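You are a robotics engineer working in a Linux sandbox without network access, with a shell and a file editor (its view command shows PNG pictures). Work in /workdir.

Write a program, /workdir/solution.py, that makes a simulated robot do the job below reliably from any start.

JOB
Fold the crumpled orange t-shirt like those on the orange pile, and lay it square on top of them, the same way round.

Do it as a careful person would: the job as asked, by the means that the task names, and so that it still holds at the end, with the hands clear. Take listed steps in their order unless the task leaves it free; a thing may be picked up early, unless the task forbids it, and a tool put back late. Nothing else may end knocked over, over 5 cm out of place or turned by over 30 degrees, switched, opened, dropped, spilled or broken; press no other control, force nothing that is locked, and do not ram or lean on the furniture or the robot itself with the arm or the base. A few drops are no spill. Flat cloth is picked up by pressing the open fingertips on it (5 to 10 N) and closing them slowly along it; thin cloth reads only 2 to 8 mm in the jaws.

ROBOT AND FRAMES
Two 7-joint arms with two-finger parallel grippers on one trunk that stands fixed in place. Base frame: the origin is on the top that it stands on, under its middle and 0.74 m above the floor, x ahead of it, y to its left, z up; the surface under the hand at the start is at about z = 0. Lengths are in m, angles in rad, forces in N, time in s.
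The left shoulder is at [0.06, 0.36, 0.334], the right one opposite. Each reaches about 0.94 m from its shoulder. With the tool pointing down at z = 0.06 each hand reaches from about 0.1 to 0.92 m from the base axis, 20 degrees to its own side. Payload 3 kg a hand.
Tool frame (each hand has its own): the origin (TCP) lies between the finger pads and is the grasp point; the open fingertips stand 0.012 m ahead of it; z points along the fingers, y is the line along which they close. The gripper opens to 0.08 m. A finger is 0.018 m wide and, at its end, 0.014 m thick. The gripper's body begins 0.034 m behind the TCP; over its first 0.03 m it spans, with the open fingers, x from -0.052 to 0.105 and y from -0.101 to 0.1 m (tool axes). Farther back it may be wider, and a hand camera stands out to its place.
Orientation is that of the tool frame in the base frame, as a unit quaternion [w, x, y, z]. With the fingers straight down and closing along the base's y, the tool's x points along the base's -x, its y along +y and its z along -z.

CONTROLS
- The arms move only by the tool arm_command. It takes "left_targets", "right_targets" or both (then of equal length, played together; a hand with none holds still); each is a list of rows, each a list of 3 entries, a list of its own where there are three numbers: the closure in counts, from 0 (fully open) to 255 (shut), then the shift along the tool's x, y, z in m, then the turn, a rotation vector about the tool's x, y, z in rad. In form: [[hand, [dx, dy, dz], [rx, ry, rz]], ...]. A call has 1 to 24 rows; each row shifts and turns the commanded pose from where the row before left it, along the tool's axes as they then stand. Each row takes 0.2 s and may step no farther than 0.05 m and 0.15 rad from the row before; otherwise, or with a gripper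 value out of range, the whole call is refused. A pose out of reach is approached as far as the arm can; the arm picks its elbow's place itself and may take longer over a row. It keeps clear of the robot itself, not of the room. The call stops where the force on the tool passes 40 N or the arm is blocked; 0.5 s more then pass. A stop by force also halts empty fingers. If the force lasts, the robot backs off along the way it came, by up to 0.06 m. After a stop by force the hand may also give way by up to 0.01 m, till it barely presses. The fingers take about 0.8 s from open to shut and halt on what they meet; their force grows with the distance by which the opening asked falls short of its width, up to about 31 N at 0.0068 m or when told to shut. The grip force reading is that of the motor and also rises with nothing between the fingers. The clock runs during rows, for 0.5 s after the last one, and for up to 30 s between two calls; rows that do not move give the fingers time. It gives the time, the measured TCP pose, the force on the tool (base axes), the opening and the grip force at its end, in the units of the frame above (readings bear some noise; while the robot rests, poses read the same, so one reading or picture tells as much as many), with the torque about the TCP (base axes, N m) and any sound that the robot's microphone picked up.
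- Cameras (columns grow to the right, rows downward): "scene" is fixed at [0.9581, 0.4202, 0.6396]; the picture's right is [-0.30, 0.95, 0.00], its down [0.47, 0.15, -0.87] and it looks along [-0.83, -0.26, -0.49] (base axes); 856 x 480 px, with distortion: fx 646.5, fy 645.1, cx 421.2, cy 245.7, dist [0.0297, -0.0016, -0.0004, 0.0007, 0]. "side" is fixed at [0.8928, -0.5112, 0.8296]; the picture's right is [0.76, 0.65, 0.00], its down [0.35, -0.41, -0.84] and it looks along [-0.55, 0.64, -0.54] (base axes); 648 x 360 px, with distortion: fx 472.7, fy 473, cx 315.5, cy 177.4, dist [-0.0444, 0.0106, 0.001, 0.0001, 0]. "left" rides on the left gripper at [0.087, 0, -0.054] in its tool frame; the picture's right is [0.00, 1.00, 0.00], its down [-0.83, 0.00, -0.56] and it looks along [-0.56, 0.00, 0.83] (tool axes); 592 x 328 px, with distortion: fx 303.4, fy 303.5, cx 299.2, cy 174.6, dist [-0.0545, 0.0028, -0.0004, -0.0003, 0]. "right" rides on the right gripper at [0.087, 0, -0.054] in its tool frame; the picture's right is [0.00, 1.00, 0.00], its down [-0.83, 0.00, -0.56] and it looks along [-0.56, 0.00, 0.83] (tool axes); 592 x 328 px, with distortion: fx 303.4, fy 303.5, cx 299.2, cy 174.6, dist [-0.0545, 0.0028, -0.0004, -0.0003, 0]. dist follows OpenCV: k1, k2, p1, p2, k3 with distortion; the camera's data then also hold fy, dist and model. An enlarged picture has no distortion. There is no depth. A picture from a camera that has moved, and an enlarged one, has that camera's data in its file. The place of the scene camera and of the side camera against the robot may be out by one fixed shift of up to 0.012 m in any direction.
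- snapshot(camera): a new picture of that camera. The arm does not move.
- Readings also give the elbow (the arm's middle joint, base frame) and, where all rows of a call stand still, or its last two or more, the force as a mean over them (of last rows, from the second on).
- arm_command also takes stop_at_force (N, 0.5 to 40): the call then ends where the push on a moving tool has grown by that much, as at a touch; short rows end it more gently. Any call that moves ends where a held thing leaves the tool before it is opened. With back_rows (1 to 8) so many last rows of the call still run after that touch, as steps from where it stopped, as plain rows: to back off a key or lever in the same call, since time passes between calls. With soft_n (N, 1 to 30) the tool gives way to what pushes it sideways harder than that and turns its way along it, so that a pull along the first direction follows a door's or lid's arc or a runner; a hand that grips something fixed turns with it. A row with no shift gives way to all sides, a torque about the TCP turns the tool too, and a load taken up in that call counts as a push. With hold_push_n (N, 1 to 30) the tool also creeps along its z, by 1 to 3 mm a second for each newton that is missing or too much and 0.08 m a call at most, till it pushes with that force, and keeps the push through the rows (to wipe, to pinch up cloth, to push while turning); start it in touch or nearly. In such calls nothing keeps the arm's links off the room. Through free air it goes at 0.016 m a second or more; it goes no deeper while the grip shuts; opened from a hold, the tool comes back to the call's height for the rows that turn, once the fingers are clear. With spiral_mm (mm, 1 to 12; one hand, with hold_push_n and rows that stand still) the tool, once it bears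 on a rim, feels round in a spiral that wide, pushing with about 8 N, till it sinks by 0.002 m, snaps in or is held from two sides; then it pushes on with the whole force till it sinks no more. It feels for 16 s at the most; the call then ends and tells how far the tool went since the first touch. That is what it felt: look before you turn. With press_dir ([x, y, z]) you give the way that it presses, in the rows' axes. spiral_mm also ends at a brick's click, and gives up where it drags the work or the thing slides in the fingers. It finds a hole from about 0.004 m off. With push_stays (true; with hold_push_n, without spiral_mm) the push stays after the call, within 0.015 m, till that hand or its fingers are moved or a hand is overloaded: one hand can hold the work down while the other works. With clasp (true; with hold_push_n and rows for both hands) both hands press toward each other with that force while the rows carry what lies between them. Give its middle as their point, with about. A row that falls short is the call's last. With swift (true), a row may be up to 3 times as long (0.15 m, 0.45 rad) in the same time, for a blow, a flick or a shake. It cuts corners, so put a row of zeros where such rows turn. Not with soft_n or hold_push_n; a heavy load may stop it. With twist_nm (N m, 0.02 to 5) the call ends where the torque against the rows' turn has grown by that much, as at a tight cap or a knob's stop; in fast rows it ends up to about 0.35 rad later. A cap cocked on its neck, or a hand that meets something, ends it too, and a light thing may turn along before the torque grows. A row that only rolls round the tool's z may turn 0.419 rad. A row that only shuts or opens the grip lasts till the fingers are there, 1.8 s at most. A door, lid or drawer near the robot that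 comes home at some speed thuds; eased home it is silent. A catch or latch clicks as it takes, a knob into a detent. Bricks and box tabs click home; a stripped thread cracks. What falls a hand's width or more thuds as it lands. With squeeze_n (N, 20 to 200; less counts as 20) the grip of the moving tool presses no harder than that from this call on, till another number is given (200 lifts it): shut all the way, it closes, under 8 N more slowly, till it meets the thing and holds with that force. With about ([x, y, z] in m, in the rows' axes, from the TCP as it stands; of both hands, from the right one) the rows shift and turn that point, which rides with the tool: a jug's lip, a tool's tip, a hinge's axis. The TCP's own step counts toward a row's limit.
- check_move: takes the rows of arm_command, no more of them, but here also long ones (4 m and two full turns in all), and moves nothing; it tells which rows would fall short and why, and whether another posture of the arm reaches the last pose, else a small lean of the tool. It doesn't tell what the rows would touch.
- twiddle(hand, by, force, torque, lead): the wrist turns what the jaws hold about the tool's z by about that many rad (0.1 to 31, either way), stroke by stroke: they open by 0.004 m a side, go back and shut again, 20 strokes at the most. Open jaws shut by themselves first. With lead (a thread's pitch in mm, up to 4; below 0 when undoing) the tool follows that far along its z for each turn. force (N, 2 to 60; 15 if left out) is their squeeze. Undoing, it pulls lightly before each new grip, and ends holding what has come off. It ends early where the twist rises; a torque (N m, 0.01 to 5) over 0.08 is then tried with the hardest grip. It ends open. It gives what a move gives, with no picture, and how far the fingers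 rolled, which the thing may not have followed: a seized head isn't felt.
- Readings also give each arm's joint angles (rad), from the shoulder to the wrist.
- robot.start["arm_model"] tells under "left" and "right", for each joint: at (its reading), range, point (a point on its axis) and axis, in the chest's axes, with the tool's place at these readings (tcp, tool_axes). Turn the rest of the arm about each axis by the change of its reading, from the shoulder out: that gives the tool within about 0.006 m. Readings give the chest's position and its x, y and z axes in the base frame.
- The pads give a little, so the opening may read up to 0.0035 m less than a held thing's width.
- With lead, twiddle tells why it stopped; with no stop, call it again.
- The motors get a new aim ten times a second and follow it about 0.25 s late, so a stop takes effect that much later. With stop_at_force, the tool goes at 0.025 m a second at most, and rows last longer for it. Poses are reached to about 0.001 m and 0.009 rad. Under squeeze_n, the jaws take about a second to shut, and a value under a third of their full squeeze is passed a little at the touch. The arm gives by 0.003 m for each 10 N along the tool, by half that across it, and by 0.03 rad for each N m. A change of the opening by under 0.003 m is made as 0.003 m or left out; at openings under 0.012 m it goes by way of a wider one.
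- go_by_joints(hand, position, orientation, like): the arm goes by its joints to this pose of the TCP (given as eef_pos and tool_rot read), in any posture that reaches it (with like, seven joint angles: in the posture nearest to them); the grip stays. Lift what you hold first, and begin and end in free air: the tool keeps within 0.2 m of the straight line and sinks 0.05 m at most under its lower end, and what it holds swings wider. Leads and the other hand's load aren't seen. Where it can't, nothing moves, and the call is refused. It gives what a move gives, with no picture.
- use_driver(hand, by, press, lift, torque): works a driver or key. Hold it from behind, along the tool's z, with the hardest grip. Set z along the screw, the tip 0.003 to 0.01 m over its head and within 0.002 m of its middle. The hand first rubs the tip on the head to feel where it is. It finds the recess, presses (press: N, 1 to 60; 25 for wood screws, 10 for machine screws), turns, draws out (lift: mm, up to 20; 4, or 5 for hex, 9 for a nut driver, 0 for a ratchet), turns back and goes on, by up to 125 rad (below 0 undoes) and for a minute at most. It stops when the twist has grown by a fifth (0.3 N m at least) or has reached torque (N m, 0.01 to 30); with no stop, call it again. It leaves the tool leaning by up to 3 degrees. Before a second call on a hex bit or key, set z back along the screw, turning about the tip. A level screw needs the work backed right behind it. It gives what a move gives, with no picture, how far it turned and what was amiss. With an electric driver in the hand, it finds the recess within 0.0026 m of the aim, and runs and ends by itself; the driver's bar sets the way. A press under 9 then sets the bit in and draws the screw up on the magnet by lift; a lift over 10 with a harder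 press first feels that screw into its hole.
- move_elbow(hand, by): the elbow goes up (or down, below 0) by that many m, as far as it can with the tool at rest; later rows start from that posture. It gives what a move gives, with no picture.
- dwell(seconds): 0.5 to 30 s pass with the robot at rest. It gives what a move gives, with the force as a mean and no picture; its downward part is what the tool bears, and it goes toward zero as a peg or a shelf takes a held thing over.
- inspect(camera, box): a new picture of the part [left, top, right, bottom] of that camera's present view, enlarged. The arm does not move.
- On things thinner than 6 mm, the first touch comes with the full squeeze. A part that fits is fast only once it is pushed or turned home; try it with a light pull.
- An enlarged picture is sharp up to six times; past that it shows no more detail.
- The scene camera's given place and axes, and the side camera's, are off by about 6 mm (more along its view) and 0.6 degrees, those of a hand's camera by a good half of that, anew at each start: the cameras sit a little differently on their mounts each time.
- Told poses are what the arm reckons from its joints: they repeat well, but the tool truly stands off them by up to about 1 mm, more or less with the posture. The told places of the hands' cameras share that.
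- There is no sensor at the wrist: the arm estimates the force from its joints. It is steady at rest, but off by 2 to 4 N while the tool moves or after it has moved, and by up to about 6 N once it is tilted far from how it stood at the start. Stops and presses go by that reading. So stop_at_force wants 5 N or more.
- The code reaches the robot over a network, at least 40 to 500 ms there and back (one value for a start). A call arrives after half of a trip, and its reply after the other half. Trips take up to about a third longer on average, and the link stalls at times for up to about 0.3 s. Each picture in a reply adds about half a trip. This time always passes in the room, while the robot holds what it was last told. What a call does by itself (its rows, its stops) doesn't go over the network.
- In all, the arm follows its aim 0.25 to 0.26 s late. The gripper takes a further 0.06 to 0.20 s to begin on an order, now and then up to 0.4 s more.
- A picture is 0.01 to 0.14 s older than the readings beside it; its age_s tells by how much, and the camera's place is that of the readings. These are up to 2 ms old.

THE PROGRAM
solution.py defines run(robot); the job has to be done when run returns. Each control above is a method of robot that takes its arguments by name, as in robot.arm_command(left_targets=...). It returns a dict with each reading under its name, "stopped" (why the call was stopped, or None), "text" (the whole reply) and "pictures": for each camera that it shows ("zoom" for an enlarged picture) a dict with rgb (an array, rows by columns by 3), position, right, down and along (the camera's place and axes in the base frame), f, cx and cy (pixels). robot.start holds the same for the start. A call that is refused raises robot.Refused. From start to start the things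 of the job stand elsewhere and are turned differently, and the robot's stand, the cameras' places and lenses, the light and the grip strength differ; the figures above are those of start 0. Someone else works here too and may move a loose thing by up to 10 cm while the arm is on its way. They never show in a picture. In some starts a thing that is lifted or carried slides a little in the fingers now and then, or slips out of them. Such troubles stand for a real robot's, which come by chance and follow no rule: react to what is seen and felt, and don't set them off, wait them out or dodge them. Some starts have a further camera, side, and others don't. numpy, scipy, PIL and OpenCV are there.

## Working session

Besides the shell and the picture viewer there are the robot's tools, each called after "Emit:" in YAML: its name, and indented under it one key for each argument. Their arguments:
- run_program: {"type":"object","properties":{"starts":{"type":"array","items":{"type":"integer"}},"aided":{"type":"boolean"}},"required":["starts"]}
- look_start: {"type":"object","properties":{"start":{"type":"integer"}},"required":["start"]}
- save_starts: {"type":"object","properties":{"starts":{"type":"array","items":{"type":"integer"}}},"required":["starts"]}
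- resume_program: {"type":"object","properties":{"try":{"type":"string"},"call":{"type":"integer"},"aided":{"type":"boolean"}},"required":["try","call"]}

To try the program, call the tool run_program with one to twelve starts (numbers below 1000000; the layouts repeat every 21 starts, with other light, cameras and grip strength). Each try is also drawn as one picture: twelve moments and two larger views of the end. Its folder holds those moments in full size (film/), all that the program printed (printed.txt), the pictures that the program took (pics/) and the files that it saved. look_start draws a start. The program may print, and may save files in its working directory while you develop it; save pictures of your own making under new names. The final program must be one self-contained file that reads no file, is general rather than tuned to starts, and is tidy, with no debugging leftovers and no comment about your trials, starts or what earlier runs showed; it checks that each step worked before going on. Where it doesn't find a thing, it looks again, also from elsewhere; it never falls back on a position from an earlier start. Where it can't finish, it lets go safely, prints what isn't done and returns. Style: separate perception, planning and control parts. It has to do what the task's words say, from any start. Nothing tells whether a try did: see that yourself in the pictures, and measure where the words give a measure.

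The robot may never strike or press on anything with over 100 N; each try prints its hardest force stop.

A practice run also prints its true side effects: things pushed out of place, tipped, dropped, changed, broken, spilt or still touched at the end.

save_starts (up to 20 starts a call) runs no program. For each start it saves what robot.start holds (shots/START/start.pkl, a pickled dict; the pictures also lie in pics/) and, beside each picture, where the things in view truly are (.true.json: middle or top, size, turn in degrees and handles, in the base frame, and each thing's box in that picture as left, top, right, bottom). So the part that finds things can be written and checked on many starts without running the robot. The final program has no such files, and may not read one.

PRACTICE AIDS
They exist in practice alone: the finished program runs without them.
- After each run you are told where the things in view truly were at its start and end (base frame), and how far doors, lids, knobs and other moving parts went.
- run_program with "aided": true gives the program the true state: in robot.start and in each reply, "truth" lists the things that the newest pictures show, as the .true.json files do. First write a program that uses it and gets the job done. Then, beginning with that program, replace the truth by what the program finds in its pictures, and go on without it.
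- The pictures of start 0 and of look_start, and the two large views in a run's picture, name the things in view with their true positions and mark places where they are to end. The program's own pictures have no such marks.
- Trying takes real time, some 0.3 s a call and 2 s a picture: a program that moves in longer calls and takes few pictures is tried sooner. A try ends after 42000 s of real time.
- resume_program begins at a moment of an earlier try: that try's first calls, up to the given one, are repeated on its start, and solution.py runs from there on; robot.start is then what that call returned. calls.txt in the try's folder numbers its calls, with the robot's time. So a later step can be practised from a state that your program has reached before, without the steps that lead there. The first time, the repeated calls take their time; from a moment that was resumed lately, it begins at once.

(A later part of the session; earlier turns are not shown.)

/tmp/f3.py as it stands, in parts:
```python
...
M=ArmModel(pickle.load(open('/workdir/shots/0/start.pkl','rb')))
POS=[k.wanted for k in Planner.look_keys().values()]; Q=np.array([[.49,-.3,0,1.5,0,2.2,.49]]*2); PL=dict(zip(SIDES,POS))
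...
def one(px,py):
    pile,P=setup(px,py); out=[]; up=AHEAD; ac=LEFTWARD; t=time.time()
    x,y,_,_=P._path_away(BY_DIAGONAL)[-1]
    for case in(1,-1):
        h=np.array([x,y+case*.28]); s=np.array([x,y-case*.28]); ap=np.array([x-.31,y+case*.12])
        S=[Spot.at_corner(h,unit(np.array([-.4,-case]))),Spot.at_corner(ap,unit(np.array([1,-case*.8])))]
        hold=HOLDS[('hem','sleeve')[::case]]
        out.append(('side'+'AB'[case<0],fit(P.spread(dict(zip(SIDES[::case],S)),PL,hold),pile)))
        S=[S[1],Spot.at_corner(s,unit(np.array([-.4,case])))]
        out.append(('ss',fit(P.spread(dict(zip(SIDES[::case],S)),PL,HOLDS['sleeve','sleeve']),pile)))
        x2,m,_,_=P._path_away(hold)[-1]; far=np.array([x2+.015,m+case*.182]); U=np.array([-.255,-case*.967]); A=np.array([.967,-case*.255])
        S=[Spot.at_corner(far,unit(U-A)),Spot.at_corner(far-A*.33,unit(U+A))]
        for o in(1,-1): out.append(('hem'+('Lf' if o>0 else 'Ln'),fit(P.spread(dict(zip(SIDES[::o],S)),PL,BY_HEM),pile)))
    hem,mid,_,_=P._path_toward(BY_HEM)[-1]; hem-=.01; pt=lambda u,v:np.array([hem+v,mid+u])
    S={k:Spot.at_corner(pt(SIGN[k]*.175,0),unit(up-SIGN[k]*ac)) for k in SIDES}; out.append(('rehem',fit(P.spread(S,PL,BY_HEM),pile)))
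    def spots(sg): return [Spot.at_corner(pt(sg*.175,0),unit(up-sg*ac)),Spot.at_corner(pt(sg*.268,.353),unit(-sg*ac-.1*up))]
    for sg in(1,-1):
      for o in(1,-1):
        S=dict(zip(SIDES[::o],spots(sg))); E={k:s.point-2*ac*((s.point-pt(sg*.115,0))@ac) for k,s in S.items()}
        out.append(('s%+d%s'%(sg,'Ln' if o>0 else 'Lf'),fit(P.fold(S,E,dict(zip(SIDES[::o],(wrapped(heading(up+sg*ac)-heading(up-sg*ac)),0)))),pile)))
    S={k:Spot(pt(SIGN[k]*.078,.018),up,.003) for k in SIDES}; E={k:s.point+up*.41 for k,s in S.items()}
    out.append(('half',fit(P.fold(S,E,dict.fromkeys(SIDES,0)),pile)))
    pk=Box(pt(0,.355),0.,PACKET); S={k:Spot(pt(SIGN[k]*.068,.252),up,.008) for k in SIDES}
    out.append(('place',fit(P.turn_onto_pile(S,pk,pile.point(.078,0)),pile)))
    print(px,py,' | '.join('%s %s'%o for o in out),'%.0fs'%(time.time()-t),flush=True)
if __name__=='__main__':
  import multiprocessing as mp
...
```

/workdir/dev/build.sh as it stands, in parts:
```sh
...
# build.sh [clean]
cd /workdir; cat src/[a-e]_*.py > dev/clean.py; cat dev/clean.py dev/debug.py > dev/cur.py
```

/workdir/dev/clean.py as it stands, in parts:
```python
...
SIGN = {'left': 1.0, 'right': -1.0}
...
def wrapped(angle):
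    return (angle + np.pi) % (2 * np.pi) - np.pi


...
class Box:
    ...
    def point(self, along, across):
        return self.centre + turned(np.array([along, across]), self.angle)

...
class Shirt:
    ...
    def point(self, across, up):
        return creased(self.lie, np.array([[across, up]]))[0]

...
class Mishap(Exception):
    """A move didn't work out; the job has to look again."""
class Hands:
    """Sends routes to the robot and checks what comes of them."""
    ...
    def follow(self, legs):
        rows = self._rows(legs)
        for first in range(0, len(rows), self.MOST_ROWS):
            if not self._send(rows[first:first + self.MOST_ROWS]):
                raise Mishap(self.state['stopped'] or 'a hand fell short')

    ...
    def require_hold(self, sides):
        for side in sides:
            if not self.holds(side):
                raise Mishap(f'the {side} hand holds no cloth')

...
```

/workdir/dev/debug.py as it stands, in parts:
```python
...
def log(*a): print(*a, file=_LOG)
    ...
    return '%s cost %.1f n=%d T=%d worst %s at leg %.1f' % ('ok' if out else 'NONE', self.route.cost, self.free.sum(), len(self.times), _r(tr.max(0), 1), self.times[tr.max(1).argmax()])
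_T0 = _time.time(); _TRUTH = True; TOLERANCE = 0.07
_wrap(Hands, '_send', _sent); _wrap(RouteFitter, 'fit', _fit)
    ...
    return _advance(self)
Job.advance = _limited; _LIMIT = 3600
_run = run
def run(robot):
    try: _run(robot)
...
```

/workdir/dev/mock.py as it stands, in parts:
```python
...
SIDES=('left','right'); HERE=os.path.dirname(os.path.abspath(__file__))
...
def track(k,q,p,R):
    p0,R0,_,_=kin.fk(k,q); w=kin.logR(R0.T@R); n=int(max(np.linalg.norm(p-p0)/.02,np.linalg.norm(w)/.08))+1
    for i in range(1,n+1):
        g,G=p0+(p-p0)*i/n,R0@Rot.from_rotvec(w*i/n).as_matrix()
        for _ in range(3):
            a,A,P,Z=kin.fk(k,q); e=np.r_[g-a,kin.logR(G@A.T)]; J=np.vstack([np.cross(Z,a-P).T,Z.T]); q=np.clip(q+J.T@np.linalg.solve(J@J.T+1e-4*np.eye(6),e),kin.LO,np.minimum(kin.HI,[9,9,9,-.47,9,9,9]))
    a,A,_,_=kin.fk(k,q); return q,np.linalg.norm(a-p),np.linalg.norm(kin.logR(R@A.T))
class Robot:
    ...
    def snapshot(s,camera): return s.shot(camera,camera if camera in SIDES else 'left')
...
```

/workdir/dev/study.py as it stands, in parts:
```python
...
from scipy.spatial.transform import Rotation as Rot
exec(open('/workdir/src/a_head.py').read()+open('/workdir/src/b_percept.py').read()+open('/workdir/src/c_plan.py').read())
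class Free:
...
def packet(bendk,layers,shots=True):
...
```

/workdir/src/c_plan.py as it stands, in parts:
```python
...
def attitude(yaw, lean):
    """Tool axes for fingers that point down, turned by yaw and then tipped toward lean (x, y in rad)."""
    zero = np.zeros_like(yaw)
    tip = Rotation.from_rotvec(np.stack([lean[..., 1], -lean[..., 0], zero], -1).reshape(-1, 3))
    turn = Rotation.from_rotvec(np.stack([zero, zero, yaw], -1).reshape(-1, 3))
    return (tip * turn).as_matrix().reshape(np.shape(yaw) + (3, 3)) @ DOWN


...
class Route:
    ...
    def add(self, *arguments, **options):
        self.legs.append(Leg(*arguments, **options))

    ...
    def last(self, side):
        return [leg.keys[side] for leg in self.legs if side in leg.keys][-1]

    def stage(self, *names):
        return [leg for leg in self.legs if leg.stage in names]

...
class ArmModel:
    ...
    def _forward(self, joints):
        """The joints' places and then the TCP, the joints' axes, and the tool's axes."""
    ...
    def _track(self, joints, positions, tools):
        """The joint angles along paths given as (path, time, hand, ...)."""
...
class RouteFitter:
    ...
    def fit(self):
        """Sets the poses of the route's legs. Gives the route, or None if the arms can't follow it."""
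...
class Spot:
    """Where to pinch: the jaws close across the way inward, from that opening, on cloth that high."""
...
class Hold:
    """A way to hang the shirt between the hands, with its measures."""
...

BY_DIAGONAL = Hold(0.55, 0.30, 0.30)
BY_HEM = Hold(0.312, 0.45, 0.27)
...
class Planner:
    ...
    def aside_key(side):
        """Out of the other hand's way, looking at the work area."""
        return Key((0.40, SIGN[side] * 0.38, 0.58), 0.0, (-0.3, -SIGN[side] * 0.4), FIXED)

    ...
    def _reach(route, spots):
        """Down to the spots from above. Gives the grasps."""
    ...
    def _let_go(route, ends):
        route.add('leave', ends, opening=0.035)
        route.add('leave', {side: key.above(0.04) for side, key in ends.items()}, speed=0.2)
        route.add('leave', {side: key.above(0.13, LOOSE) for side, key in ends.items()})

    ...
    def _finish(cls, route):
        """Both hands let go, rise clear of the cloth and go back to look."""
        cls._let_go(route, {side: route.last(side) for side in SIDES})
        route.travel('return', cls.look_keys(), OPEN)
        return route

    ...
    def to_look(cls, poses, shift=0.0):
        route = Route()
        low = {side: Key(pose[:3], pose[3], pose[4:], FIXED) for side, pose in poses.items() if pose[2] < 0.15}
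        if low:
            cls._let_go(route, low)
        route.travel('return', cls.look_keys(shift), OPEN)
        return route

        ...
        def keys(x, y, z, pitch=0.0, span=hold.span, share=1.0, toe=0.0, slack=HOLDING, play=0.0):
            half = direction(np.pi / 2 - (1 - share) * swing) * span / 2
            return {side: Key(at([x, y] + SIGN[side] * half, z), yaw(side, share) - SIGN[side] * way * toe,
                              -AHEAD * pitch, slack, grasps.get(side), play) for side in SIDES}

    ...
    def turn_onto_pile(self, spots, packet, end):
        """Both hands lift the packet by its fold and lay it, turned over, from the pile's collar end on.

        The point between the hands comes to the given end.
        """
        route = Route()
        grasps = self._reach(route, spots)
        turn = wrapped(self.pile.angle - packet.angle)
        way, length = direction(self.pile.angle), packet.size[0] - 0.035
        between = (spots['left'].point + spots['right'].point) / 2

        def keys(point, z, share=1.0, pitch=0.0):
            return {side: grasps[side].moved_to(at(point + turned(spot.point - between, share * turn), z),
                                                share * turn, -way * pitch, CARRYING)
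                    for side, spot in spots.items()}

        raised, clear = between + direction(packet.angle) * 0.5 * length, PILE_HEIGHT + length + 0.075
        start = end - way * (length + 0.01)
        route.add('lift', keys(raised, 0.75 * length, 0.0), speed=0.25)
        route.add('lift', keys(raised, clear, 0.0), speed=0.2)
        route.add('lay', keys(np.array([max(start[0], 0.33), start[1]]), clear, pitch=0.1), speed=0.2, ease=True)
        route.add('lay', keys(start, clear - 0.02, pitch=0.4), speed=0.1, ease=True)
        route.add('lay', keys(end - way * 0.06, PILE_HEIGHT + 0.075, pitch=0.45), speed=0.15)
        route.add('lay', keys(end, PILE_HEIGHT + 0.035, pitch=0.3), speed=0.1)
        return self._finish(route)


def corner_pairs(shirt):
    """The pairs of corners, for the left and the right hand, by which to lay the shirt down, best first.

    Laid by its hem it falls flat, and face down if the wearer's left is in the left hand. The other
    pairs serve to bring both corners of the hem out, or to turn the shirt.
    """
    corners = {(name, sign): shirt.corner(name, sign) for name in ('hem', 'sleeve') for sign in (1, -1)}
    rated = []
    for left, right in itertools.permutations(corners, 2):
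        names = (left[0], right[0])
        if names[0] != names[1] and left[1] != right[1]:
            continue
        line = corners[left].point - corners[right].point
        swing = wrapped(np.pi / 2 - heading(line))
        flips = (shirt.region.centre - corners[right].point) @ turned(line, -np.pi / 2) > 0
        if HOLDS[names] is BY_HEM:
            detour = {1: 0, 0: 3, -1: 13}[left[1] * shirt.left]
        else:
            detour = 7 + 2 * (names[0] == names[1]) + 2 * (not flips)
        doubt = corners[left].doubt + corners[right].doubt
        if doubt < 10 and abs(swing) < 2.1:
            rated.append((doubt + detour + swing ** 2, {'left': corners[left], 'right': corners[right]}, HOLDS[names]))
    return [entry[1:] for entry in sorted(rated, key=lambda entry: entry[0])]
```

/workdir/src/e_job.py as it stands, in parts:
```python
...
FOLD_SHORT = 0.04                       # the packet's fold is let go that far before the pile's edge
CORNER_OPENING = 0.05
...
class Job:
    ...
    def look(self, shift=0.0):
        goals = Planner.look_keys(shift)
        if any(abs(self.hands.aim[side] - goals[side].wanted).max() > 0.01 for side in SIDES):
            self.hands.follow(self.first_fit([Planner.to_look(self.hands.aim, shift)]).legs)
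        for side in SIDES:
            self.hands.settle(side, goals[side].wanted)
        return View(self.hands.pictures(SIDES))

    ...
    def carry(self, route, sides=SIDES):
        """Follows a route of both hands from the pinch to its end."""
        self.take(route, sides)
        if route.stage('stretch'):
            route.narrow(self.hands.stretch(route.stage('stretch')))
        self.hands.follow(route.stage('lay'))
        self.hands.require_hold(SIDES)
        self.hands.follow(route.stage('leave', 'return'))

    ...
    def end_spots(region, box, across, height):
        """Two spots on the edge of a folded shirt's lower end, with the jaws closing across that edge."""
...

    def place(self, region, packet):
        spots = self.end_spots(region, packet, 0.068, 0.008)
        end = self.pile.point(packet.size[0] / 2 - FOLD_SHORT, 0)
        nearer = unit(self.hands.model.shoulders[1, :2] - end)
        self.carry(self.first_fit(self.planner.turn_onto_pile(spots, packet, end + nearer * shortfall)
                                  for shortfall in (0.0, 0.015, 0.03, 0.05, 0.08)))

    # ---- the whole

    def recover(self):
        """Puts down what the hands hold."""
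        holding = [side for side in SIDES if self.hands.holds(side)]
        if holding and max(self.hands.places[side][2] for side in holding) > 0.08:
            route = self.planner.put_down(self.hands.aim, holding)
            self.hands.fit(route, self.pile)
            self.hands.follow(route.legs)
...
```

```bash
cd /workdir; python3 - <<'E'
p='src/c_plan.py'; s=open(p).read()
s=s.replace('''        """Both hands let go, rise clear of the cloth and go back to look."""
        cls._let_go(route, {side: route.last(side) for side in SIDES})
''','''        """The hands let go, rise clear of the cloth and go back to look."""
        cls._let_go(route, route.legs[-1].keys)
''')
s=s.replace("between = (spots['left'].point + spots['right'].point) / 2\n\n        def keys(point, z, share=1.0, pitch=0.0)","between = np.mean([spot.point for spot in spots.values()], axis=0)\n\n        def keys(point, z, share=1.0, pitch=0.0)")
s=s.replace('''        route = Route()
        grasps = self._reach(route, spots)
        turn = wrapped(self.pile.angle''','''        route = Route()
        if 'right' not in spots:
            route.add('reach', {'right': self.aside_key('right')}, speed=0.6)
        grasps = self._reach(route, spots)
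        turn = wrapped(self.pile.angle''')
open(p,'w').write(s)
p='src/e_job.py'; s=open(p).read()
s=s.replace('''        self.hands.follow(route.stage('lay'))
        self.hands.require_hold(SIDES)
''','''        self.hands.follow(route.stage('lay'))
        self.hands.require_hold(route.stage('lay')[-1].keys)
''')
a=s.index('    def place('); b=s.index('    # ---- the whole')
s=s[:a]+'''    def place(self, region, packet):
        end = self.pile.point(packet.size[0] / 2 - FOLD_SHORT, 0)
        both, one = self.end_spots(region, packet, 0.072, 0.008), self.end_spots(region, packet, 0.0, 0.008)
        for spots in (both, {'left': one['left']})[self.pile.centre[1] > 0.41:]:
            route = self.planner.turn_onto_pile(spots, packet, end)
            if self.hands.fit(route, self.pile):
                return self.carry(route, list(spots))
        raise Mishap('the arms cannot follow the route')

'''+s[b:]
open(p,'w').write(s)
p='src/c_plan.py'; s=open(p).read()
s=s.replace("detour = 7 + 2 * (names[0] == names[1]) + 2 * (not flips)","detour = 7 + SLEEVES_COST * (names[0] == names[1]) + 2 * (not flips)").replace("BY_DIAGONAL = Hold(","SLEEVES_COST = 2\nBY_DIAGONAL = Hold(")
open(p,'w').write(s)
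p='dev/debug.py'; s=open(p).read()
s=s.replace("TOLERANCE = 0.07","TOLERANCE = 0.09").replace("_LIMIT = 3600","_LIMIT = 5000")
s=s.replace("_run = run\n",'''_survey = Job.survey
def _variants(self):
    global SLEEVES_COST, CORNER_OPENING
    out = _survey(self); x, y = self.pile.centre
    if not hasattr(self, 'variant'):
        self.variant = (round((x - .02) / .05), round((y - .03) / .05)); self.times_face_down = 1
        if self.variant in ((6, 7), (7, 8), (6, 10)): SLEEVES_COST = -4
        if self.variant in ((6, 6), (6, 10)): CORNER_OPENING = 0.04
        log('variant', self.variant, SLEEVES_COST, CORNER_OPENING)
    return out
Job.survey = _variants
_follow = Hands.follow
def _filmed(self, legs):
    _follow(self, legs)
    if legs and legs[-1].stage in ('lift', 'lay') and not hasattr(self.robot, 'H'):
        log('   picture after', legs[-1].stage)
        for camera in ('scene', 'side'):
            if camera in self.robot.start['pictures']: self.robot.snapshot(camera=camera)
Hands.follow = _filmed
_run = run
''')
open(p,'w').write(s)
E
dev/build.sh; grep -n "pile_yaw\|table=" dev/mock.py | head -3; time python3 dev/runlocal.py 3 1 -k "dict(bendk=0.008,flat=(.45,0,0,True))"; cut -c1-200 local/3/log.txt | grep -v "^        " | head -70
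```

```text
52:        px,py=PILES[seed%21]; s.pile=np.array([px,py]); s.pile_yaw=np.radians(1); s.table=(px-0.43,px+0.37,py-1.06,py+0.14)
82:        PR=Rot.from_euler('z',s.pile_yaw).as_matrix(); ms.append(boxmesh(np.r_[s.pile,.0205],PR,[.116,.1,.0205],6)+((186,94,38),))
125:           box(np.r_[s.pile,.0205],Rot.from_euler('z',s.pile_yaw).as_matrix(),[.108,.094,.0125],.009,.6),box([0,0,.3],np.eye(3),[0.005,0.005,.3],.045,.3)]
3 sim 401s busy 234s real 167s {'ok': False, 'edges': [-45, -493, 104, -320], 'neck': [6, -552], 'top': 1.007, 'zmax': 0.04} warn 10 | RuntimeError: shirt lost or time up tate = self.robot.arm_command(**targets, **options)
                 ~~~~~~~~~~~~~~~~~~~~~~^^^^^^^^^^^^^^^^^^^^^^
  File "/workdir/dev/mock.py", line 173, in arm_command
    s.begin(); stopped=None; short=False; F0={k:s.H[k]['F'].copy() for k in rows}
    ~~~~~~~^^
  File "/workdir/dev/mock.py", line 162, in begin
    if s.c.x[:,2].max()<-.3 or np.ptp(s.c.x[:,:3],axis=0).max()<.08 or s.t>400: raise RuntimeError('shirt lost or time up')
                                                                                ^^^^^^^^^^^^^^^^^^^^^^^^^^^^^^^^^^^^^^^^^^^
RuntimeError: shirt lost or time up

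1 sim 359s busy 301s real 254s {'ok': False, 'edges': [164, -837, -42, -1017], 'neck': [65, -932], 'top': 0.03, 'zmax': 0.036} warn 4 | RuntimeError: shirt lost or time up shot(camera,camera if camera in SIDES else 'left')
                                   ~~~~~~^^^^^^^^^^^^^^^^^^^^^^^^^^^^^^^^^^^^^^^^^^^^^^
  File "/workdir/dev/mock.py", line 211, in shot
    s.begin(); pic=s.picture(k,box_); s.wait(s.trip); s.npic+=1
    ~~~~~~~^^
  File "/workdir/dev/mock.py", line 162, in begin
    if s.c.x[:,2].max()<-.3 or np.ptp(s.c.x[:,:3],axis=0).max()<.08 or s.t>400: raise RuntimeError('shirt lost or time up')
                                                                                ^^^^^^^^^^^^^^^^^^^^^^^^^^^^^^^^^^^^^^^^^^^
RuntimeError: shirt lost or time up

>> survey t=0.0
   fit ok cost 0.0 n=12 T=4 worst [0.0, 0.0, 0.0, 0.0, 0.0, 0.0] at leg 0.5 cpu 0.1
   _send 4 rows t=1.9 real=0 ok {}
   settle left t=1.9 q=[0.3, -0.3, 0.1, 1.5, 0.2, 2.2, 0.4] p=[0.363, 0.2, 0.64, 0.0, -0.35, 0.0] cpu 0.0
   settle right t=1.9 q=[0.3, -0.3, 0.0, 1.5, 0.2, 2.2, 0.4] p=[0.363, -0.2, 0.64, 0.0, -0.35, 0.0] cpu 0.0
   survey pile [0.373, 0.384] 0.7 [0.235, 0.203] print [0.436, 0.386] cpu 1.1
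variant (7, 7) 2 0.05
   __init__ area 0.97 open 1 misfit 2.4 uneven 7 left 1 teal 0.0044 lie [0.45, -0.24, 6.28, 0.0, 1.0, 0.03, 0.0, 0.0] [('h', 1, [0.622, -0.238], 0.1), ('h', -1, [0.278, -0.234], 0.4), ('s', 1, [0.712,
>> lay_again t=1.9
   spread {'left': [0.606, -0.223], 'right': [0.295, -0.22]} (Hold(span=0.312, depth=0.45, leftmost=0.27, drift=0.0),) cpu 0.0
   fit ok cost 7.1 n=76 T=39 worst [0.5, 0.0, 0.0, 0.0, 0.0, 0.0, 0.0, 0.0] at leg 10.0 cpu 2.3
   _send 15 rows t=9.4 real=4 SHORT None {}
>> survey t=9.4
   fit ok cost 0.0 n=12 T=6 worst [0.0, 0.0, 0.0, 0.0, 0.0, 0.0, 0.0, 0.0] at leg 0.3 cpu 0.1
   _send 10 rows t=12.5 real=5 ok {}
   settle left t=14.5 q=[0.5, -0.3, -0.1, 1.5, 0.1, 2.2, 0.5] p=[0.363, 0.2, 0.64, 0.0, -0.35, 0.0] cpu 0.2
   settle right t=14.5 q=[0.3, -0.3, 0.0, 1.5, 0.2, 2.2, 0.4] p=[0.363, -0.2, 0.64, 0.0, -0.35, 0.0] cpu 0.0
   survey pile [0.374, 0.384] 0.7 [0.234, 0.203] print [0.436, 0.386] cpu 1.7
   __init__ area 0.97 open 1 misfit 2.4 uneven 7 left 1 teal 0.0044 lie [0.45, -0.24, -0.0, 0.0, 1.0, 0.03, 0.0, 0.0] [('h', 1, [0.622, -0.238], 0.1), ('h', -1, [0.278, -0.234], 0.4), ('s', 1, [0.712,
>> lay_again t=14.5
   spread {'left': [0.606, -0.223], 'right': [0.295, -0.22]} (Hold(span=0.312, depth=0.45, leftmost=0.27, drift=0.0),) cpu 0.0
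   fit ok cost 7.0 n=76 T=39 worst [0.2, 0.2, 0.0, 0.0, 0.0, 0.0, 0.0, 0.0] at leg 10.0 cpu 4.5
   _send 15 rows t=24.4 real=12 SHORT None {}
>> survey t=24.4
   fit ok cost 0.0 n=12 T=6 worst [0.0, 0.0, 0.0, 0.0, 0.0, 0.0, 0.0, 0.0] at leg 0.3 cpu 0.1
   _send 10 rows t=27.5 real=12 ok {}
   settle left t=27.5 q=[0.0, -0.3, 0.3, 1.5, 0.2, 2.2, 0.4] p=[0.363, 0.2, 0.64, 0.0, -0.35, 0.0] cpu 0.0
   settle right t=27.5 q=[0.3, -0.3, 0.0, 1.5, 0.2, 2.2, 0.4] p=[0.363, -0.2, 0.64, 0.0, -0.35, 0.0] cpu 0.0
   survey pile [0.373, 0.384] 0.6 [0.235, 0.203] print [0.436, 0.386] cpu 1.4
   __init__ area 0.97 open 1 misfit 2.5 uneven 7 left 1 teal 0.0044 lie [0.45, -0.24, 6.28, 0.0, 1.0, 0.03, 0.0, 0.0] [('h', 1, [0.622, -0.236], 0.8), ('h', -1, [0.278, -0.234], 0.4), ('s', 1, [0.712,
>> lay_again t=27.5
   spread {'left': [0.606, -0.221], 'right': [0.295, -0.22]} (Hold(span=0.312, depth=0.45, leftmost=0.27, drift=0.0),) cpu 0.0
   fit ok cost 6.0 n=76 T=39 worst [0.3, 0.2, 0.0, 0.0, 0.0, 0.0, 0.0, 0.0] at leg 9.0 cpu 0.9
   _send 15 rows t=33.8 real=15 SHORT None {}
>> survey t=33.8
   fit ok cost 0.0 n=12 T=6 worst [0.0, 0.0, 0.0, 0.0, 0.0, 0.0, 0.0, 0.0] at leg 0.3 cpu 0.1
   _send 10 rows t=36.9 real=15 ok {}
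   settle left t=38.8 q=[0.5, -0.3, -0.1, 1.5, 0.1, 2.2, 0.5] p=[0.363, 0.2, 0.64, 0.0, -0.35, 0.0] cpu 0.1
   settle right t=38.8 q=[0.3, -0.3, 0.1, 1.5, 0.2, 2.2, 0.4] p=[0.363, -0.2, 0.64, 0.0, -0.35, 0.0] cpu 0.0
   survey pile [0.374, 0.384] 0.6 [0.233, 0.203] print [0.436, 0.386] cpu 1.5
   __init__ area 0.97 open 1 misfit 2.5 uneven 7 left 1 teal 0.0044 lie [0.45, -0.24, 6.28, 0.0, 1.0, 0.03, 0.0, 0.0] [('h', 1, [0.622, -0.238], 0.3), ('h', -1, [0.278, -0.234], 0.4), ('s', 1, [0.712,
>> lay_again t=38.8
   spread {'left': [0.606, -0.222], 'right': [0.295, -0.22]} (Hold(span=0.312, depth=0.45, leftmost=0.27, drift=0.0),) cpu 0.0
   fit ok cost 6.0 n=76 T=39 worst [0.5, 0.0, 0.0, 0.0, 0.0, 0.0, 0.0, 0.0] at leg 10.0 cpu 1.2
   _send 15 rows t=45.2 real=18 SHORT None {}
>> survey t=45.2
   fit ok cost 0.0 n=12 T=6 worst [0.0, 0.0, 0.0, 0.0, 0.0, 0.0, 0.0, 0.0] at leg 0.3 cpu 0.1
   _send 8 rows t=47.8 real=18 ok {}
   settle left t=47.8 q=[0.4, -0.3, -0.0, 1.5, 0.2, 2.2, 0.5] p=[0.363, 0.2, 0.64, 0.0, -0.35, 0.0] cpu 0.0
   settle right t=47.8 q=[0.3, -0.3, 0.1, 1.5, 0.2, 2.2, 0.4] p=[0.363, -0.2, 0.64, 0.0, -0.35, 0.0] cpu 0.0
   survey pile [0.373, 0.384] 0.6 [0.235, 0.203] print [0.436, 0.386] cpu 1.0
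   __init__ area 0.97 open 1 misfit 2.6 uneven 8 left 1 teal 0.0044 lie [0.45, -0.24, 6.28, 0.0, 1.0, 0.03, 0.0, 0.0] [('h', 1, [0.624, -0.236], 0.4), ('h', -1, [0.278, -0.234], 0.4), ('s', 1, [0.714,
>> lay_again t=47.8
   spread {'left': [0.607, -0.222], 'right': [0.295, -0.22]} (Hold(span=0.312, depth=0.45, leftmost=0.27, drift=0.0),) cpu 0.0
   fit ok cost 6.7 n=76 T=39 worst [0.3, 0.3, 0.0, 0.0, 0.0, 0.0, 0.0, 0.0] at leg 10.0 cpu 2.4
   _send 15 rows t=55.4 real=22 SHORT None {}
>> survey t=55.4
   fit ok cost 0.0 n=12 T=6 worst [0.0, 0.0, 0.0, 0.0, 0.0, 0.0, 0.0, 0.0] at leg 0.3 cpu 0.1
   _send 10 rows t=58.4 real=22 ok {}
   settle left t=58.4 q=[0.0, -0.3, 0.2, 1.5, 0.2, 2.2, 0.4] p=[0.363, 0.2, 0.64, 0.0, -0.35, 0.0] cpu 0.0
   settle right t=58.4 q=[0.3, -0.3, 0.1, 1.5, 0.2, 2.2, 0.4] p=[0.363, -0.2, 0.64, 0.0, -0.35, 0.0] cpu 0.0
   survey pile [0.373, 0.384] 0.7 [0.235, 0.203] print [0.436, 0.386] cpu 1.0
   __init__ area 0.97 open 1 misfit 2.4 uneven 7 left 1 teal 0.0045 lie [0.45, -0.24, 6.28, 0.0, 1.0, 0.03, 0.0, 0.0] [('h', 1, [0.622, -0.236], 0.4), ('h', -1, [0.278, -0.234], 0.4), ('s', 1, [0.712,
>> lay_again t=58.4
   spread {'left': [0.605, -0.222], 'right': [0.295, -0.22]} (Hold(span=0.312, depth=0.45, leftmost=0.27, drift=0.0),) cpu 0.0
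   fit ok cost 8.4 n=76 T=39 worst [0.7, 0.1, 0.0, 0.0, 0.0, 0.0, 0.0, 0.0] at leg 9.0 cpu 2.4
   _send 15 rows t=65.9 real=26 SHORT None {}
>> survey t=65.9
   fit ok cost 0.0 n=12 T=6 worst [0.0, 0.0, 0.0, 0.0, 0.0, 0.0, 0.0, 0.0] at leg 0.3 cpu 0.1
   _send 10 rows t=68.9 real=26 ok {}
real	4m14.018s
user	6m51.689s
sys	0m6.384s
```

```bash
cd /workdir; head -5 local/3/warn.txt; echo; cat local/1/warn.txt; grep -v "^        \|_send\|settle\|survey" local/1/log.txt | cut -c1-170 | head -50; cat local/1/printed.txt | head; cat dev/kin.py | head -20
```

```text
call 4 t=8.5: left short by 0.000 m 0.18 rad at [ 0.57 -0.15  0.21] q=[-0.4  0.8 -0.6 -1.4  0.4  2.   2.9]
call 9 t=23.3: clearance 0.002 (6, 8) LR L[ 0.55 -0.12  0.25] R[ 0.31 -0.22  0.25]
call 9 t=23.5: left short by 0.000 m 0.19 rad at [ 0.57 -0.15  0.21] q=[-0.4  0.7 -0.5 -1.4  0.3  2.   2.9]
call 13 t=32.9: left short by 0.000 m 0.15 rad at [ 0.57 -0.15  0.21] q=[-0.3  0.8 -0.7 -1.4  0.5  2.   2.9]
call 18 t=44.3: left short by 0.000 m 0.06 rad at [ 0.55 -0.12  0.25] q=[-0.7  0.5 -0.1 -1.5  0.   2.   2.9]

call 4 t=7.9: left short by 0.000 m 0.11 rad at [ 0.56 -0.16  0.21] q=[-0.4  0.7 -0.5 -1.4  0.4  2.   2.9]
call 8 t=18.6: left short by 0.000 m 0.11 rad at [ 0.56 -0.16  0.21] q=[-0.3  0.8 -0.6 -1.4  0.5  2.   2.9]
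call 13 t=30.6: left short by 0.000 m 0.18 rad at [ 0.56 -0.16  0.21] q=[-0.5  0.8 -0.4 -1.3  0.3  2.   2.9]
call 37 t=77.8: clearance 0.005 (6, 8) LR L[0.54 0.09 0.27] R[0.29 0.01 0.27]   fit ok cost 0.0 n=12 T=6 worst [0.0, 0.0, 0.0, 0.0, 0.0, 0.0] at leg 0.3 cpu 0.1
variant (7, 9) 2 0.05
   __init__ area 0.97 open 1 misfit 2.5 uneven 6 left 1 teal 0.0043 lie [0.45, -0.25, 6.28, 0.0, 1.0, 0.03, 0.0, 0.0] [('h', 1, [0.622, -0.242], 0.6), ('h', -1, [0.278, -
>> lay_again t=1.5
   spread {'left': [0.605, -0.228], 'right': [0.292, -0.231]} (Hold(span=0.312, depth=0.45, leftmost=0.27, drift=0.0),) cpu 0.0
   fit ok cost 6.3 n=76 T=39 worst [0.2, 0.2, 0.0, 0.0, 0.0, 0.0, 0.0, 0.0] at leg 11.0 cpu 3.4
   fit ok cost 0.0 n=12 T=6 worst [0.0, 0.0, 0.0, 0.0, 0.0, 0.0, 0.0, 0.0] at leg 0.3 cpu 0.1
   __init__ area 0.97 open 1 misfit 2.6 uneven 6 left 1 teal 0.0043 lie [0.45, -0.25, 6.28, 0.0, 1.0, 0.03, 0.0, 0.0] [('h', 1, [0.62, -0.244], 0.2), ('h', -1, [0.276, -0
>> lay_again t=11.3
   spread {'left': [0.604, -0.229], 'right': [0.292, -0.229]} (Hold(span=0.312, depth=0.45, leftmost=0.27, drift=0.0),) cpu 0.0
   fit ok cost 6.2 n=76 T=39 worst [0.5, 0.1, 0.0, 0.0, 0.0, 0.0, 0.0, 0.0] at leg 11.0 cpu 4.1
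   fit ok cost 0.0 n=12 T=6 worst [0.0, 0.0, 0.0, 0.0, 0.0, 0.0, 0.0, 0.0] at leg 0.3 cpu 0.1
   __init__ area 0.98 open 1 misfit 2.4 uneven 6 left 1 teal 0.0043 lie [0.45, -0.25, 6.28, 0.0, 1.0, 0.03, 0.0, 0.0] [('h', 1, [0.62, -0.244], 0.4), ('h', -1, [0.276, -0
>> lay_again t=23.6
   spread {'left': [0.604, -0.229], 'right': [0.292, -0.229]} (Hold(span=0.312, depth=0.45, leftmost=0.27, drift=0.0),) cpu 0.0
   fit ok cost 8.5 n=76 T=39 worst [0.8, 0.0, 0.0, 0.0, 0.0, 0.0, 0.0, 0.0] at leg 13.0 cpu 4.0
   fit ok cost 0.0 n=12 T=6 worst [0.0, 0.0, 0.0, 0.0, 0.0, 0.0, 0.0, 0.0] at leg 0.3 cpu 0.1
   __init__ area 0.97 open 1 misfit 2.5 uneven 6 left 1 teal 0.0043 lie [0.45, -0.25, 6.28, 0.0, 1.0, 0.03, 0.0, 0.0] [('h', 1, [0.616, -0.248], 0.2), ('h', -1, [0.278, -
>> lay_again t=34.0
   spread {'left': [0.602, -0.231], 'right': [0.293, -0.23]} (Hold(span=0.312, depth=0.45, leftmost=0.27, drift=0.0),) cpu 0.0
   fit ok cost 8.2 n=76 T=39 worst [0.6, 0.1, 0.0, 0.0, 0.0, 0.1, 0.0, 0.0] at leg 11.0 cpu 2.6
   stretch short by 0.000 span 0.312 cpu 0.4
   __init__ area 0.87 open 1 misfit 13.2 uneven 24 left -1 teal 0.0000 lie [0.23, -0.01, 4.73, 0.0, 1.0, 0.03, 0.0, 0.0] [('h', 1, [0.254, -0.146], 2.0), ('h', -1, [0.242
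>> fold_side t=53.7
   fit ok cost 3.0 n=60 T=23 worst [0.5, 0.0, 0.0, 0.0, 0.0, 0.0, 0.0, 0.0] at leg 4.0 cpu 0.3
   fit ok cost 5.8 n=60 T=29 worst [0.5, 0.0, 0.3, 0.0, 0.0, 0.0, 0.0, 0.0] at leg 4.0 cpu 1.1
   fold_side aim [0.103, 0.103] got [0.136, 0.096] cpu 4.8
>> fold_side t=67.4
   fit ok cost 3.3 n=60 T=29 worst [0.3, 0.0, 0.3, 0.0, 0.0, 0.0, 0.0, 0.0] at leg 4.0 cpu 0.6
   fit ok cost 2.0 n=60 T=23 worst [0.1, 0.0, 0.0, 0.0, 0.0, 0.0, 0.0, 0.0] at leg 6.5 cpu 0.4
   fold_side aim [0.089, 0.108] got [0.118, 0.103] cpu 5.4
>> measure t=81.9
   measure [0.461, -0.012] -4.2 [0.424, 0.239] out 0.020 cpu 0.0
>> fold_in_half t=81.9
   fit NONE cost 44.8 n=60 T=31 worst [4.8, 0.0, 1.3, 0.0, 0.0, 0.0, 0.0, 0.0] at leg 4.0 cpu 1.2
   __init__ area 0.52 open 0 misfit 4.5 uneven 82 left 1 teal 0.0000 lie [0.43, 0.11, 3.1, 1.79, 0.22, 0.06, -0.08, -0.13] [('h', 1, [0.274, 0.128], 0.4), ('h', -1, [0.60
>> lay_again t=81.9
>> untangle t=81.9
>> trail t=81.9
   fit ok cost 2.6 n=30 T=31 worst [0.0, 0.1, 0.0, 0.0, 0.0, 0.0, 0.0, 0.0] at leg 7.2 cpu 0.2
   trail length 0.489 tail [0.395, -0.129] cpu 3.7
>> trail t=97.8
   fit ok cost 5.2 n=30 T=30 worst [0.0, 0.7, 0.0, 0.0, 0.0, 0.0, 0.0, 0.0] at leg 10.0 cpu 0.1
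   trail length 0.450 tail [0.335, -0.179] cpu 4.7
>> trail t=110.1
   fit ok cost 2.1 n=30 T=28 worst [0.1, 0.1, 0.0, 0.0, 0.0, 0.0, 0.0, 0.0] at leg 5.0 cpu 0.5
   trail length 0.423 tail [0.356, -0.203] cpu 5.3
>> trail t=122.7
   fit ok cost 2.2 n=30 T=28 worst [0.1, 0.1, 0.0, 0.0, 0.0, 0.0, 0.0, 0.0] at leg 5.0 cpu 0.3
   trail length 0.431 tail [0.361, -0.193] cpu 4.9
Trying again: a hand fell short
Trying again: a hand fell short
Trying again: a hand fell short
Trying again: the arms cannot follow the route
Trying again: the arms cannot follow the route
Trying again: the right hand holds no cloth
shot(camera,camera if camera in SIDES else 'left')
                                   ~~~~~~^^^^^^^^^^^^^^^^^^^^^^^^^^^^^^^^^^^^^^^^^^^^^^
  File "/workdir/dev/mock.py", line 211, in shot
    s.begin(); pic=s.picture(k,box_); s.wait(s.trip); s.npic+=1
import numpy as np
from scipy.spatial.transform import Rotation as Rot
A=[0,0,0,0.0825,-0.0825,0,0.088]; D=[0.334,0,0.316,0,0.384,0,0.207]; AL=np.array([0,-1,1,1,-1,1,1])*np.pi/2
LO=np.array([-2.862,-1.728,-2.862,-3.037,-2.862,0.0175,-2.862]); HI=np.array([2.862,1.728,2.862,-0.105,2.862,3.7175,2.862])
BASE={'left':np.array([0.06,0.36,0]),'right':np.array([0.06,-0.36,0])}
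CA,SA=np.cos(AL),np.sin(AL)
END=Rot.from_euler('z',-np.pi/4+np.pi).as_matrix()
def fk(side,q):
    R=np.eye(3);p=BASE[side].copy();P=np.empty((7,3));Z=np.empty((7,3))
    c,s=np.cos(q),np.sin(q)
    for i in range(7):
        p=p+R@np.array([A[i],-SA[i]*D[i],CA[i]*D[i]])
        R=R@np.array([[c[i],-s[i],0],[s[i]*CA[i],c[i]*CA[i],-SA[i]],[s[i]*SA[i],c[i]*SA[i],CA[i]]])
        P[i]=p;Z[i]=R[:,2]
    return p,R@END,P,Z
def logR(M):
    v=np.array([M[2,1]-M[1,2],M[0,2]-M[2,0],M[1,0]-M[0,1]])/2; s=np.linalg.norm(v); c=(np.trace(M)-1)/2
    if s<1e-6: return v if c>0 else Rot.from_matrix(M).as_rotvec()
    return v/s*np.arctan2(s,c)
Q0=np.array([0,-0.2,0,-2.2,0,2.0,0.785])
```

View /workdir/local/1/film.png

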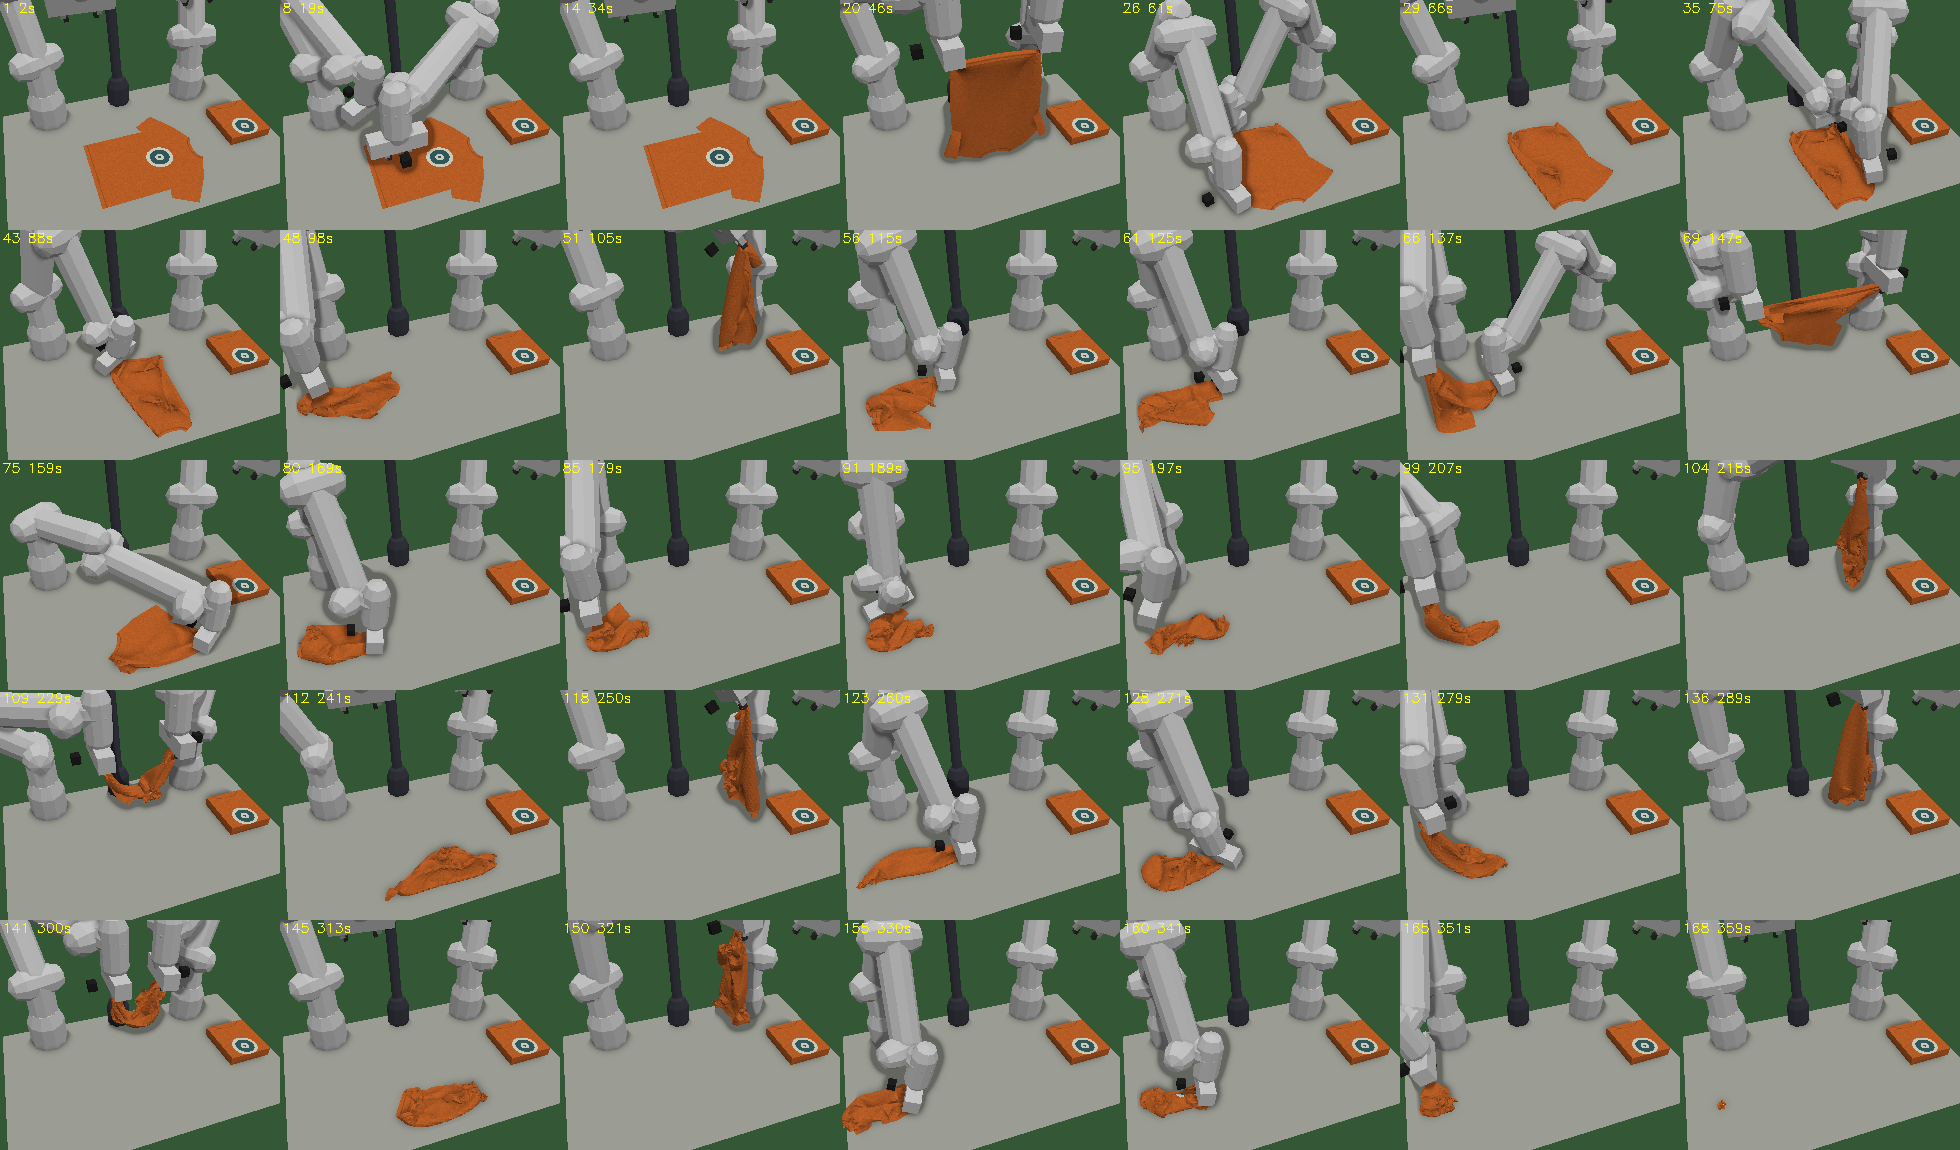

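```bash
cd /workdir; python3 - <<'E'
p='dev/mock.py'; s=open(p).read()
s=s.replace("kin.LO,np.minimum(kin.HI,[9,9,9,-.47,9,9,9]))","kin.LO+(k=='left')*np.eye(7)[6]*np.pi/2,np.minimum(kin.HI,[9,9,9,-.47,9,9,9])+(k=='left')*np.eye(7)[6]*np.pi/2)")
open(p,'w').write(s)
E
cat > /tmp/f6.py <<'E'
src=open('/tmp/f3.py').read().split("if __name__")[0].replace("S={k:Spot(pt(SIGN[k]*.078,.018),up,.003)","S={k:Spot(pt(SIGN[k]*.078,.018),-SIGN[k]*ac,.003)").replace("S={k:Spot(pt(SIGN[k]*.068,.252),up,.008)","S={k:Spot(pt(SIGN[k]*.068,.252),-SIGN[k]*ac,.008)")
exec(src)
np.set_printoptions(linewidth=200,suppress=True,precision=2)
def posture(q3):
    P=np.array([POS]*6)[None]; q=np.array([[.49-q3*.9,-.3,q3,1.5,q3*.3,2.2,.49]]*2)
    J=M._track(q,P[...,:3],attitude(P[...,3],P[...,4:]))[0,-1]; return J,M._forward(J)[0][0,3]
def go(q3,px,py):
    global Q; Q,el=posture(q3); print(q3,Q[0],el); one(px,py)
if __name__=='__main__':
  import multiprocessing as mp
  with mp.Pool(2) as p: p.starmap(go,[(q,*c) for c in((.32,.33),(.37,.38)) for q in(0,.6,1.,-.6,-1.)],1)
E
python3 /tmp/f6.py
```

```text
0 [ 0.47 -0.3  -0.06  1.54  0.15  2.21  0.48] [0.05 0.37 0.66]
0.32 0.33 sideA 19 | ss 1 | hemLf 34 | hemLn 7 | sideB 0 | ss 3 | hemLf 83 | hemLn 13 | rehem 17 | s+1Ln 6 | s+1Lf 7 | s-1Ln 2 | s-1Lf X27 k0 l4.0 | half 23 | place 4 32s
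0.6 [-0.13 -0.33  0.37  1.53  0.24  2.25  0.32] [0.04 0.33 0.66]
0.32 0.33 sideA X3 k1 l4.7 | ss 4 | hemLf 14 | hemLn 19 | sideB 12 | ss 2 | hemLf 21 | hemLn 17 | rehem X4 k0 l3.0 | s+1Ln 6 | s+1Lf 4 | s-1Ln 16 | s-1Lf X24 k0 l4.0 | half 27 | place 9 37s
1.0 [-0.49 -0.39  0.6   1.52  0.31  2.28  0.21] [0.03 0.29 0.65]
0.32 0.33 sideA 7 | ss 5 | hemLf 5 | hemLn 9 | sideB X3 k7 l16.8 | ss 2 | hemLf X21 k1 l13.0 | hemLn 15 | rehem 30 | s+1Ln 2 | s+1Lf 26 | s-1Ln 17 | s-1Lf X15 k0 l4.0 | half 10 | place 6 24s
-0.6 [ 1.08 -0.36 -0.5   1.55  0.04  2.2   0.65] [0.07 0.42 0.66]
0.32 0.33 sideA 5 | ss 9 | hemLf 40 | hemLn 16 | sideB 2 | ss 5 | hemLf 10 | hemLn 24 | rehem 13 | s+1Ln 23 | s+1Lf 5 | s-1Ln 4 | s-1Lf X15 k1 l4.0 | half 42 | place 13 32s
-1.0 [ 1.43 -0.45 -0.7   1.55 -0.04  2.2   0.8 ] [0.1  0.45 0.65]
0.32 0.33 sideA 11 | ss X5 k1 l13.0 | hemLf X3 k0 l12.0 | hemLn X3 k7 l0.2 | sideB 4 | ss 11 | hemLf 62 | hemLn 21 | rehem 25 | s+1Ln X4 k7 l0.2 | s+1Lf 10 | s-1Ln 11 | s-1Lf X30 k0 l4.0 | half 21 | place X15 k1 l2.0 31s
0 [ 0.47 -0.3  -0.06  1.54  0.15  2.21  0.48] [0.05 0.37 0.66]
0.37 0.38 sideA 2 | ss 1 | hemLf 9 | hemLn 12 | sideB 0 | ss 2 | hemLf 7 | hemLn 11 | rehem 13 | s+1Ln 6 | s+1Lf 4 | s-1Ln 2 | s-1Lf X3 k0 l4.0 | half 19 | place 4 24s
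0.6 [-0.13 -0.33  0.37  1.53  0.24  2.25  0.32] [0.04 0.33 0.66]
0.37 0.38 sideA 5 | ss 1 | hemLf 7 | hemLn 5 | sideB 1 | ss 1 | hemLf 4 | hemLn 7 | rehem 9 | s+1Ln 3 | s+1Lf 1 | s-1Ln 2 | s-1Lf 4 | half 22 | place 7 22s
1.0 [-0.49 -0.39  0.6   1.52  0.31  2.28  0.21] [0.03 0.29 0.65]
0.37 0.38 sideA 3 | ss 3 | hemLf 7 | hemLn X11 k1 l13.0 | sideB 7 | ss 4 | hemLf X3 k1 l13.0 | hemLn 10 | rehem 9 | s+1Ln 4 | s+1Lf 0 | s-1Ln 2 | s-1Lf 6 | half 15 | place 2 27s
-0.6 [ 1.08 -0.36 -0.5   1.55  0.04  2.2   0.65] [0.07 0.42 0.66]
0.37 0.38 sideA 5 | ss 4 | hemLf 11 | hemLn X8 k1 l13.0 | sideB 1 | ss 3 | hemLf 6 | hemLn 13 | rehem 9 | s+1Ln 17 | s+1Lf 6 | s-1Ln 3 | s-1Lf X3 k1 l4.0 | half 34 | place X3 k0 l12.0 29s
-1.0 [ 1.43 -0.45 -0.7   1.55 -0.04  2.2   0.8 ] [0.1  0.45 0.65]
0.37 0.38 sideA 11 | ss 9 | hemLf 13 | hemLn X5 k0 l4.0 | sideB 3 | ss 16 | hemLf X4 k7 l14.8 | hemLn 12 | rehem 9 | s+1Ln 9 | s+1Lf 5 | s-1Ln 5 | s-1Lf X3 k1 l4.0 | half 19 | place X3 k0 l2.0 31s
```

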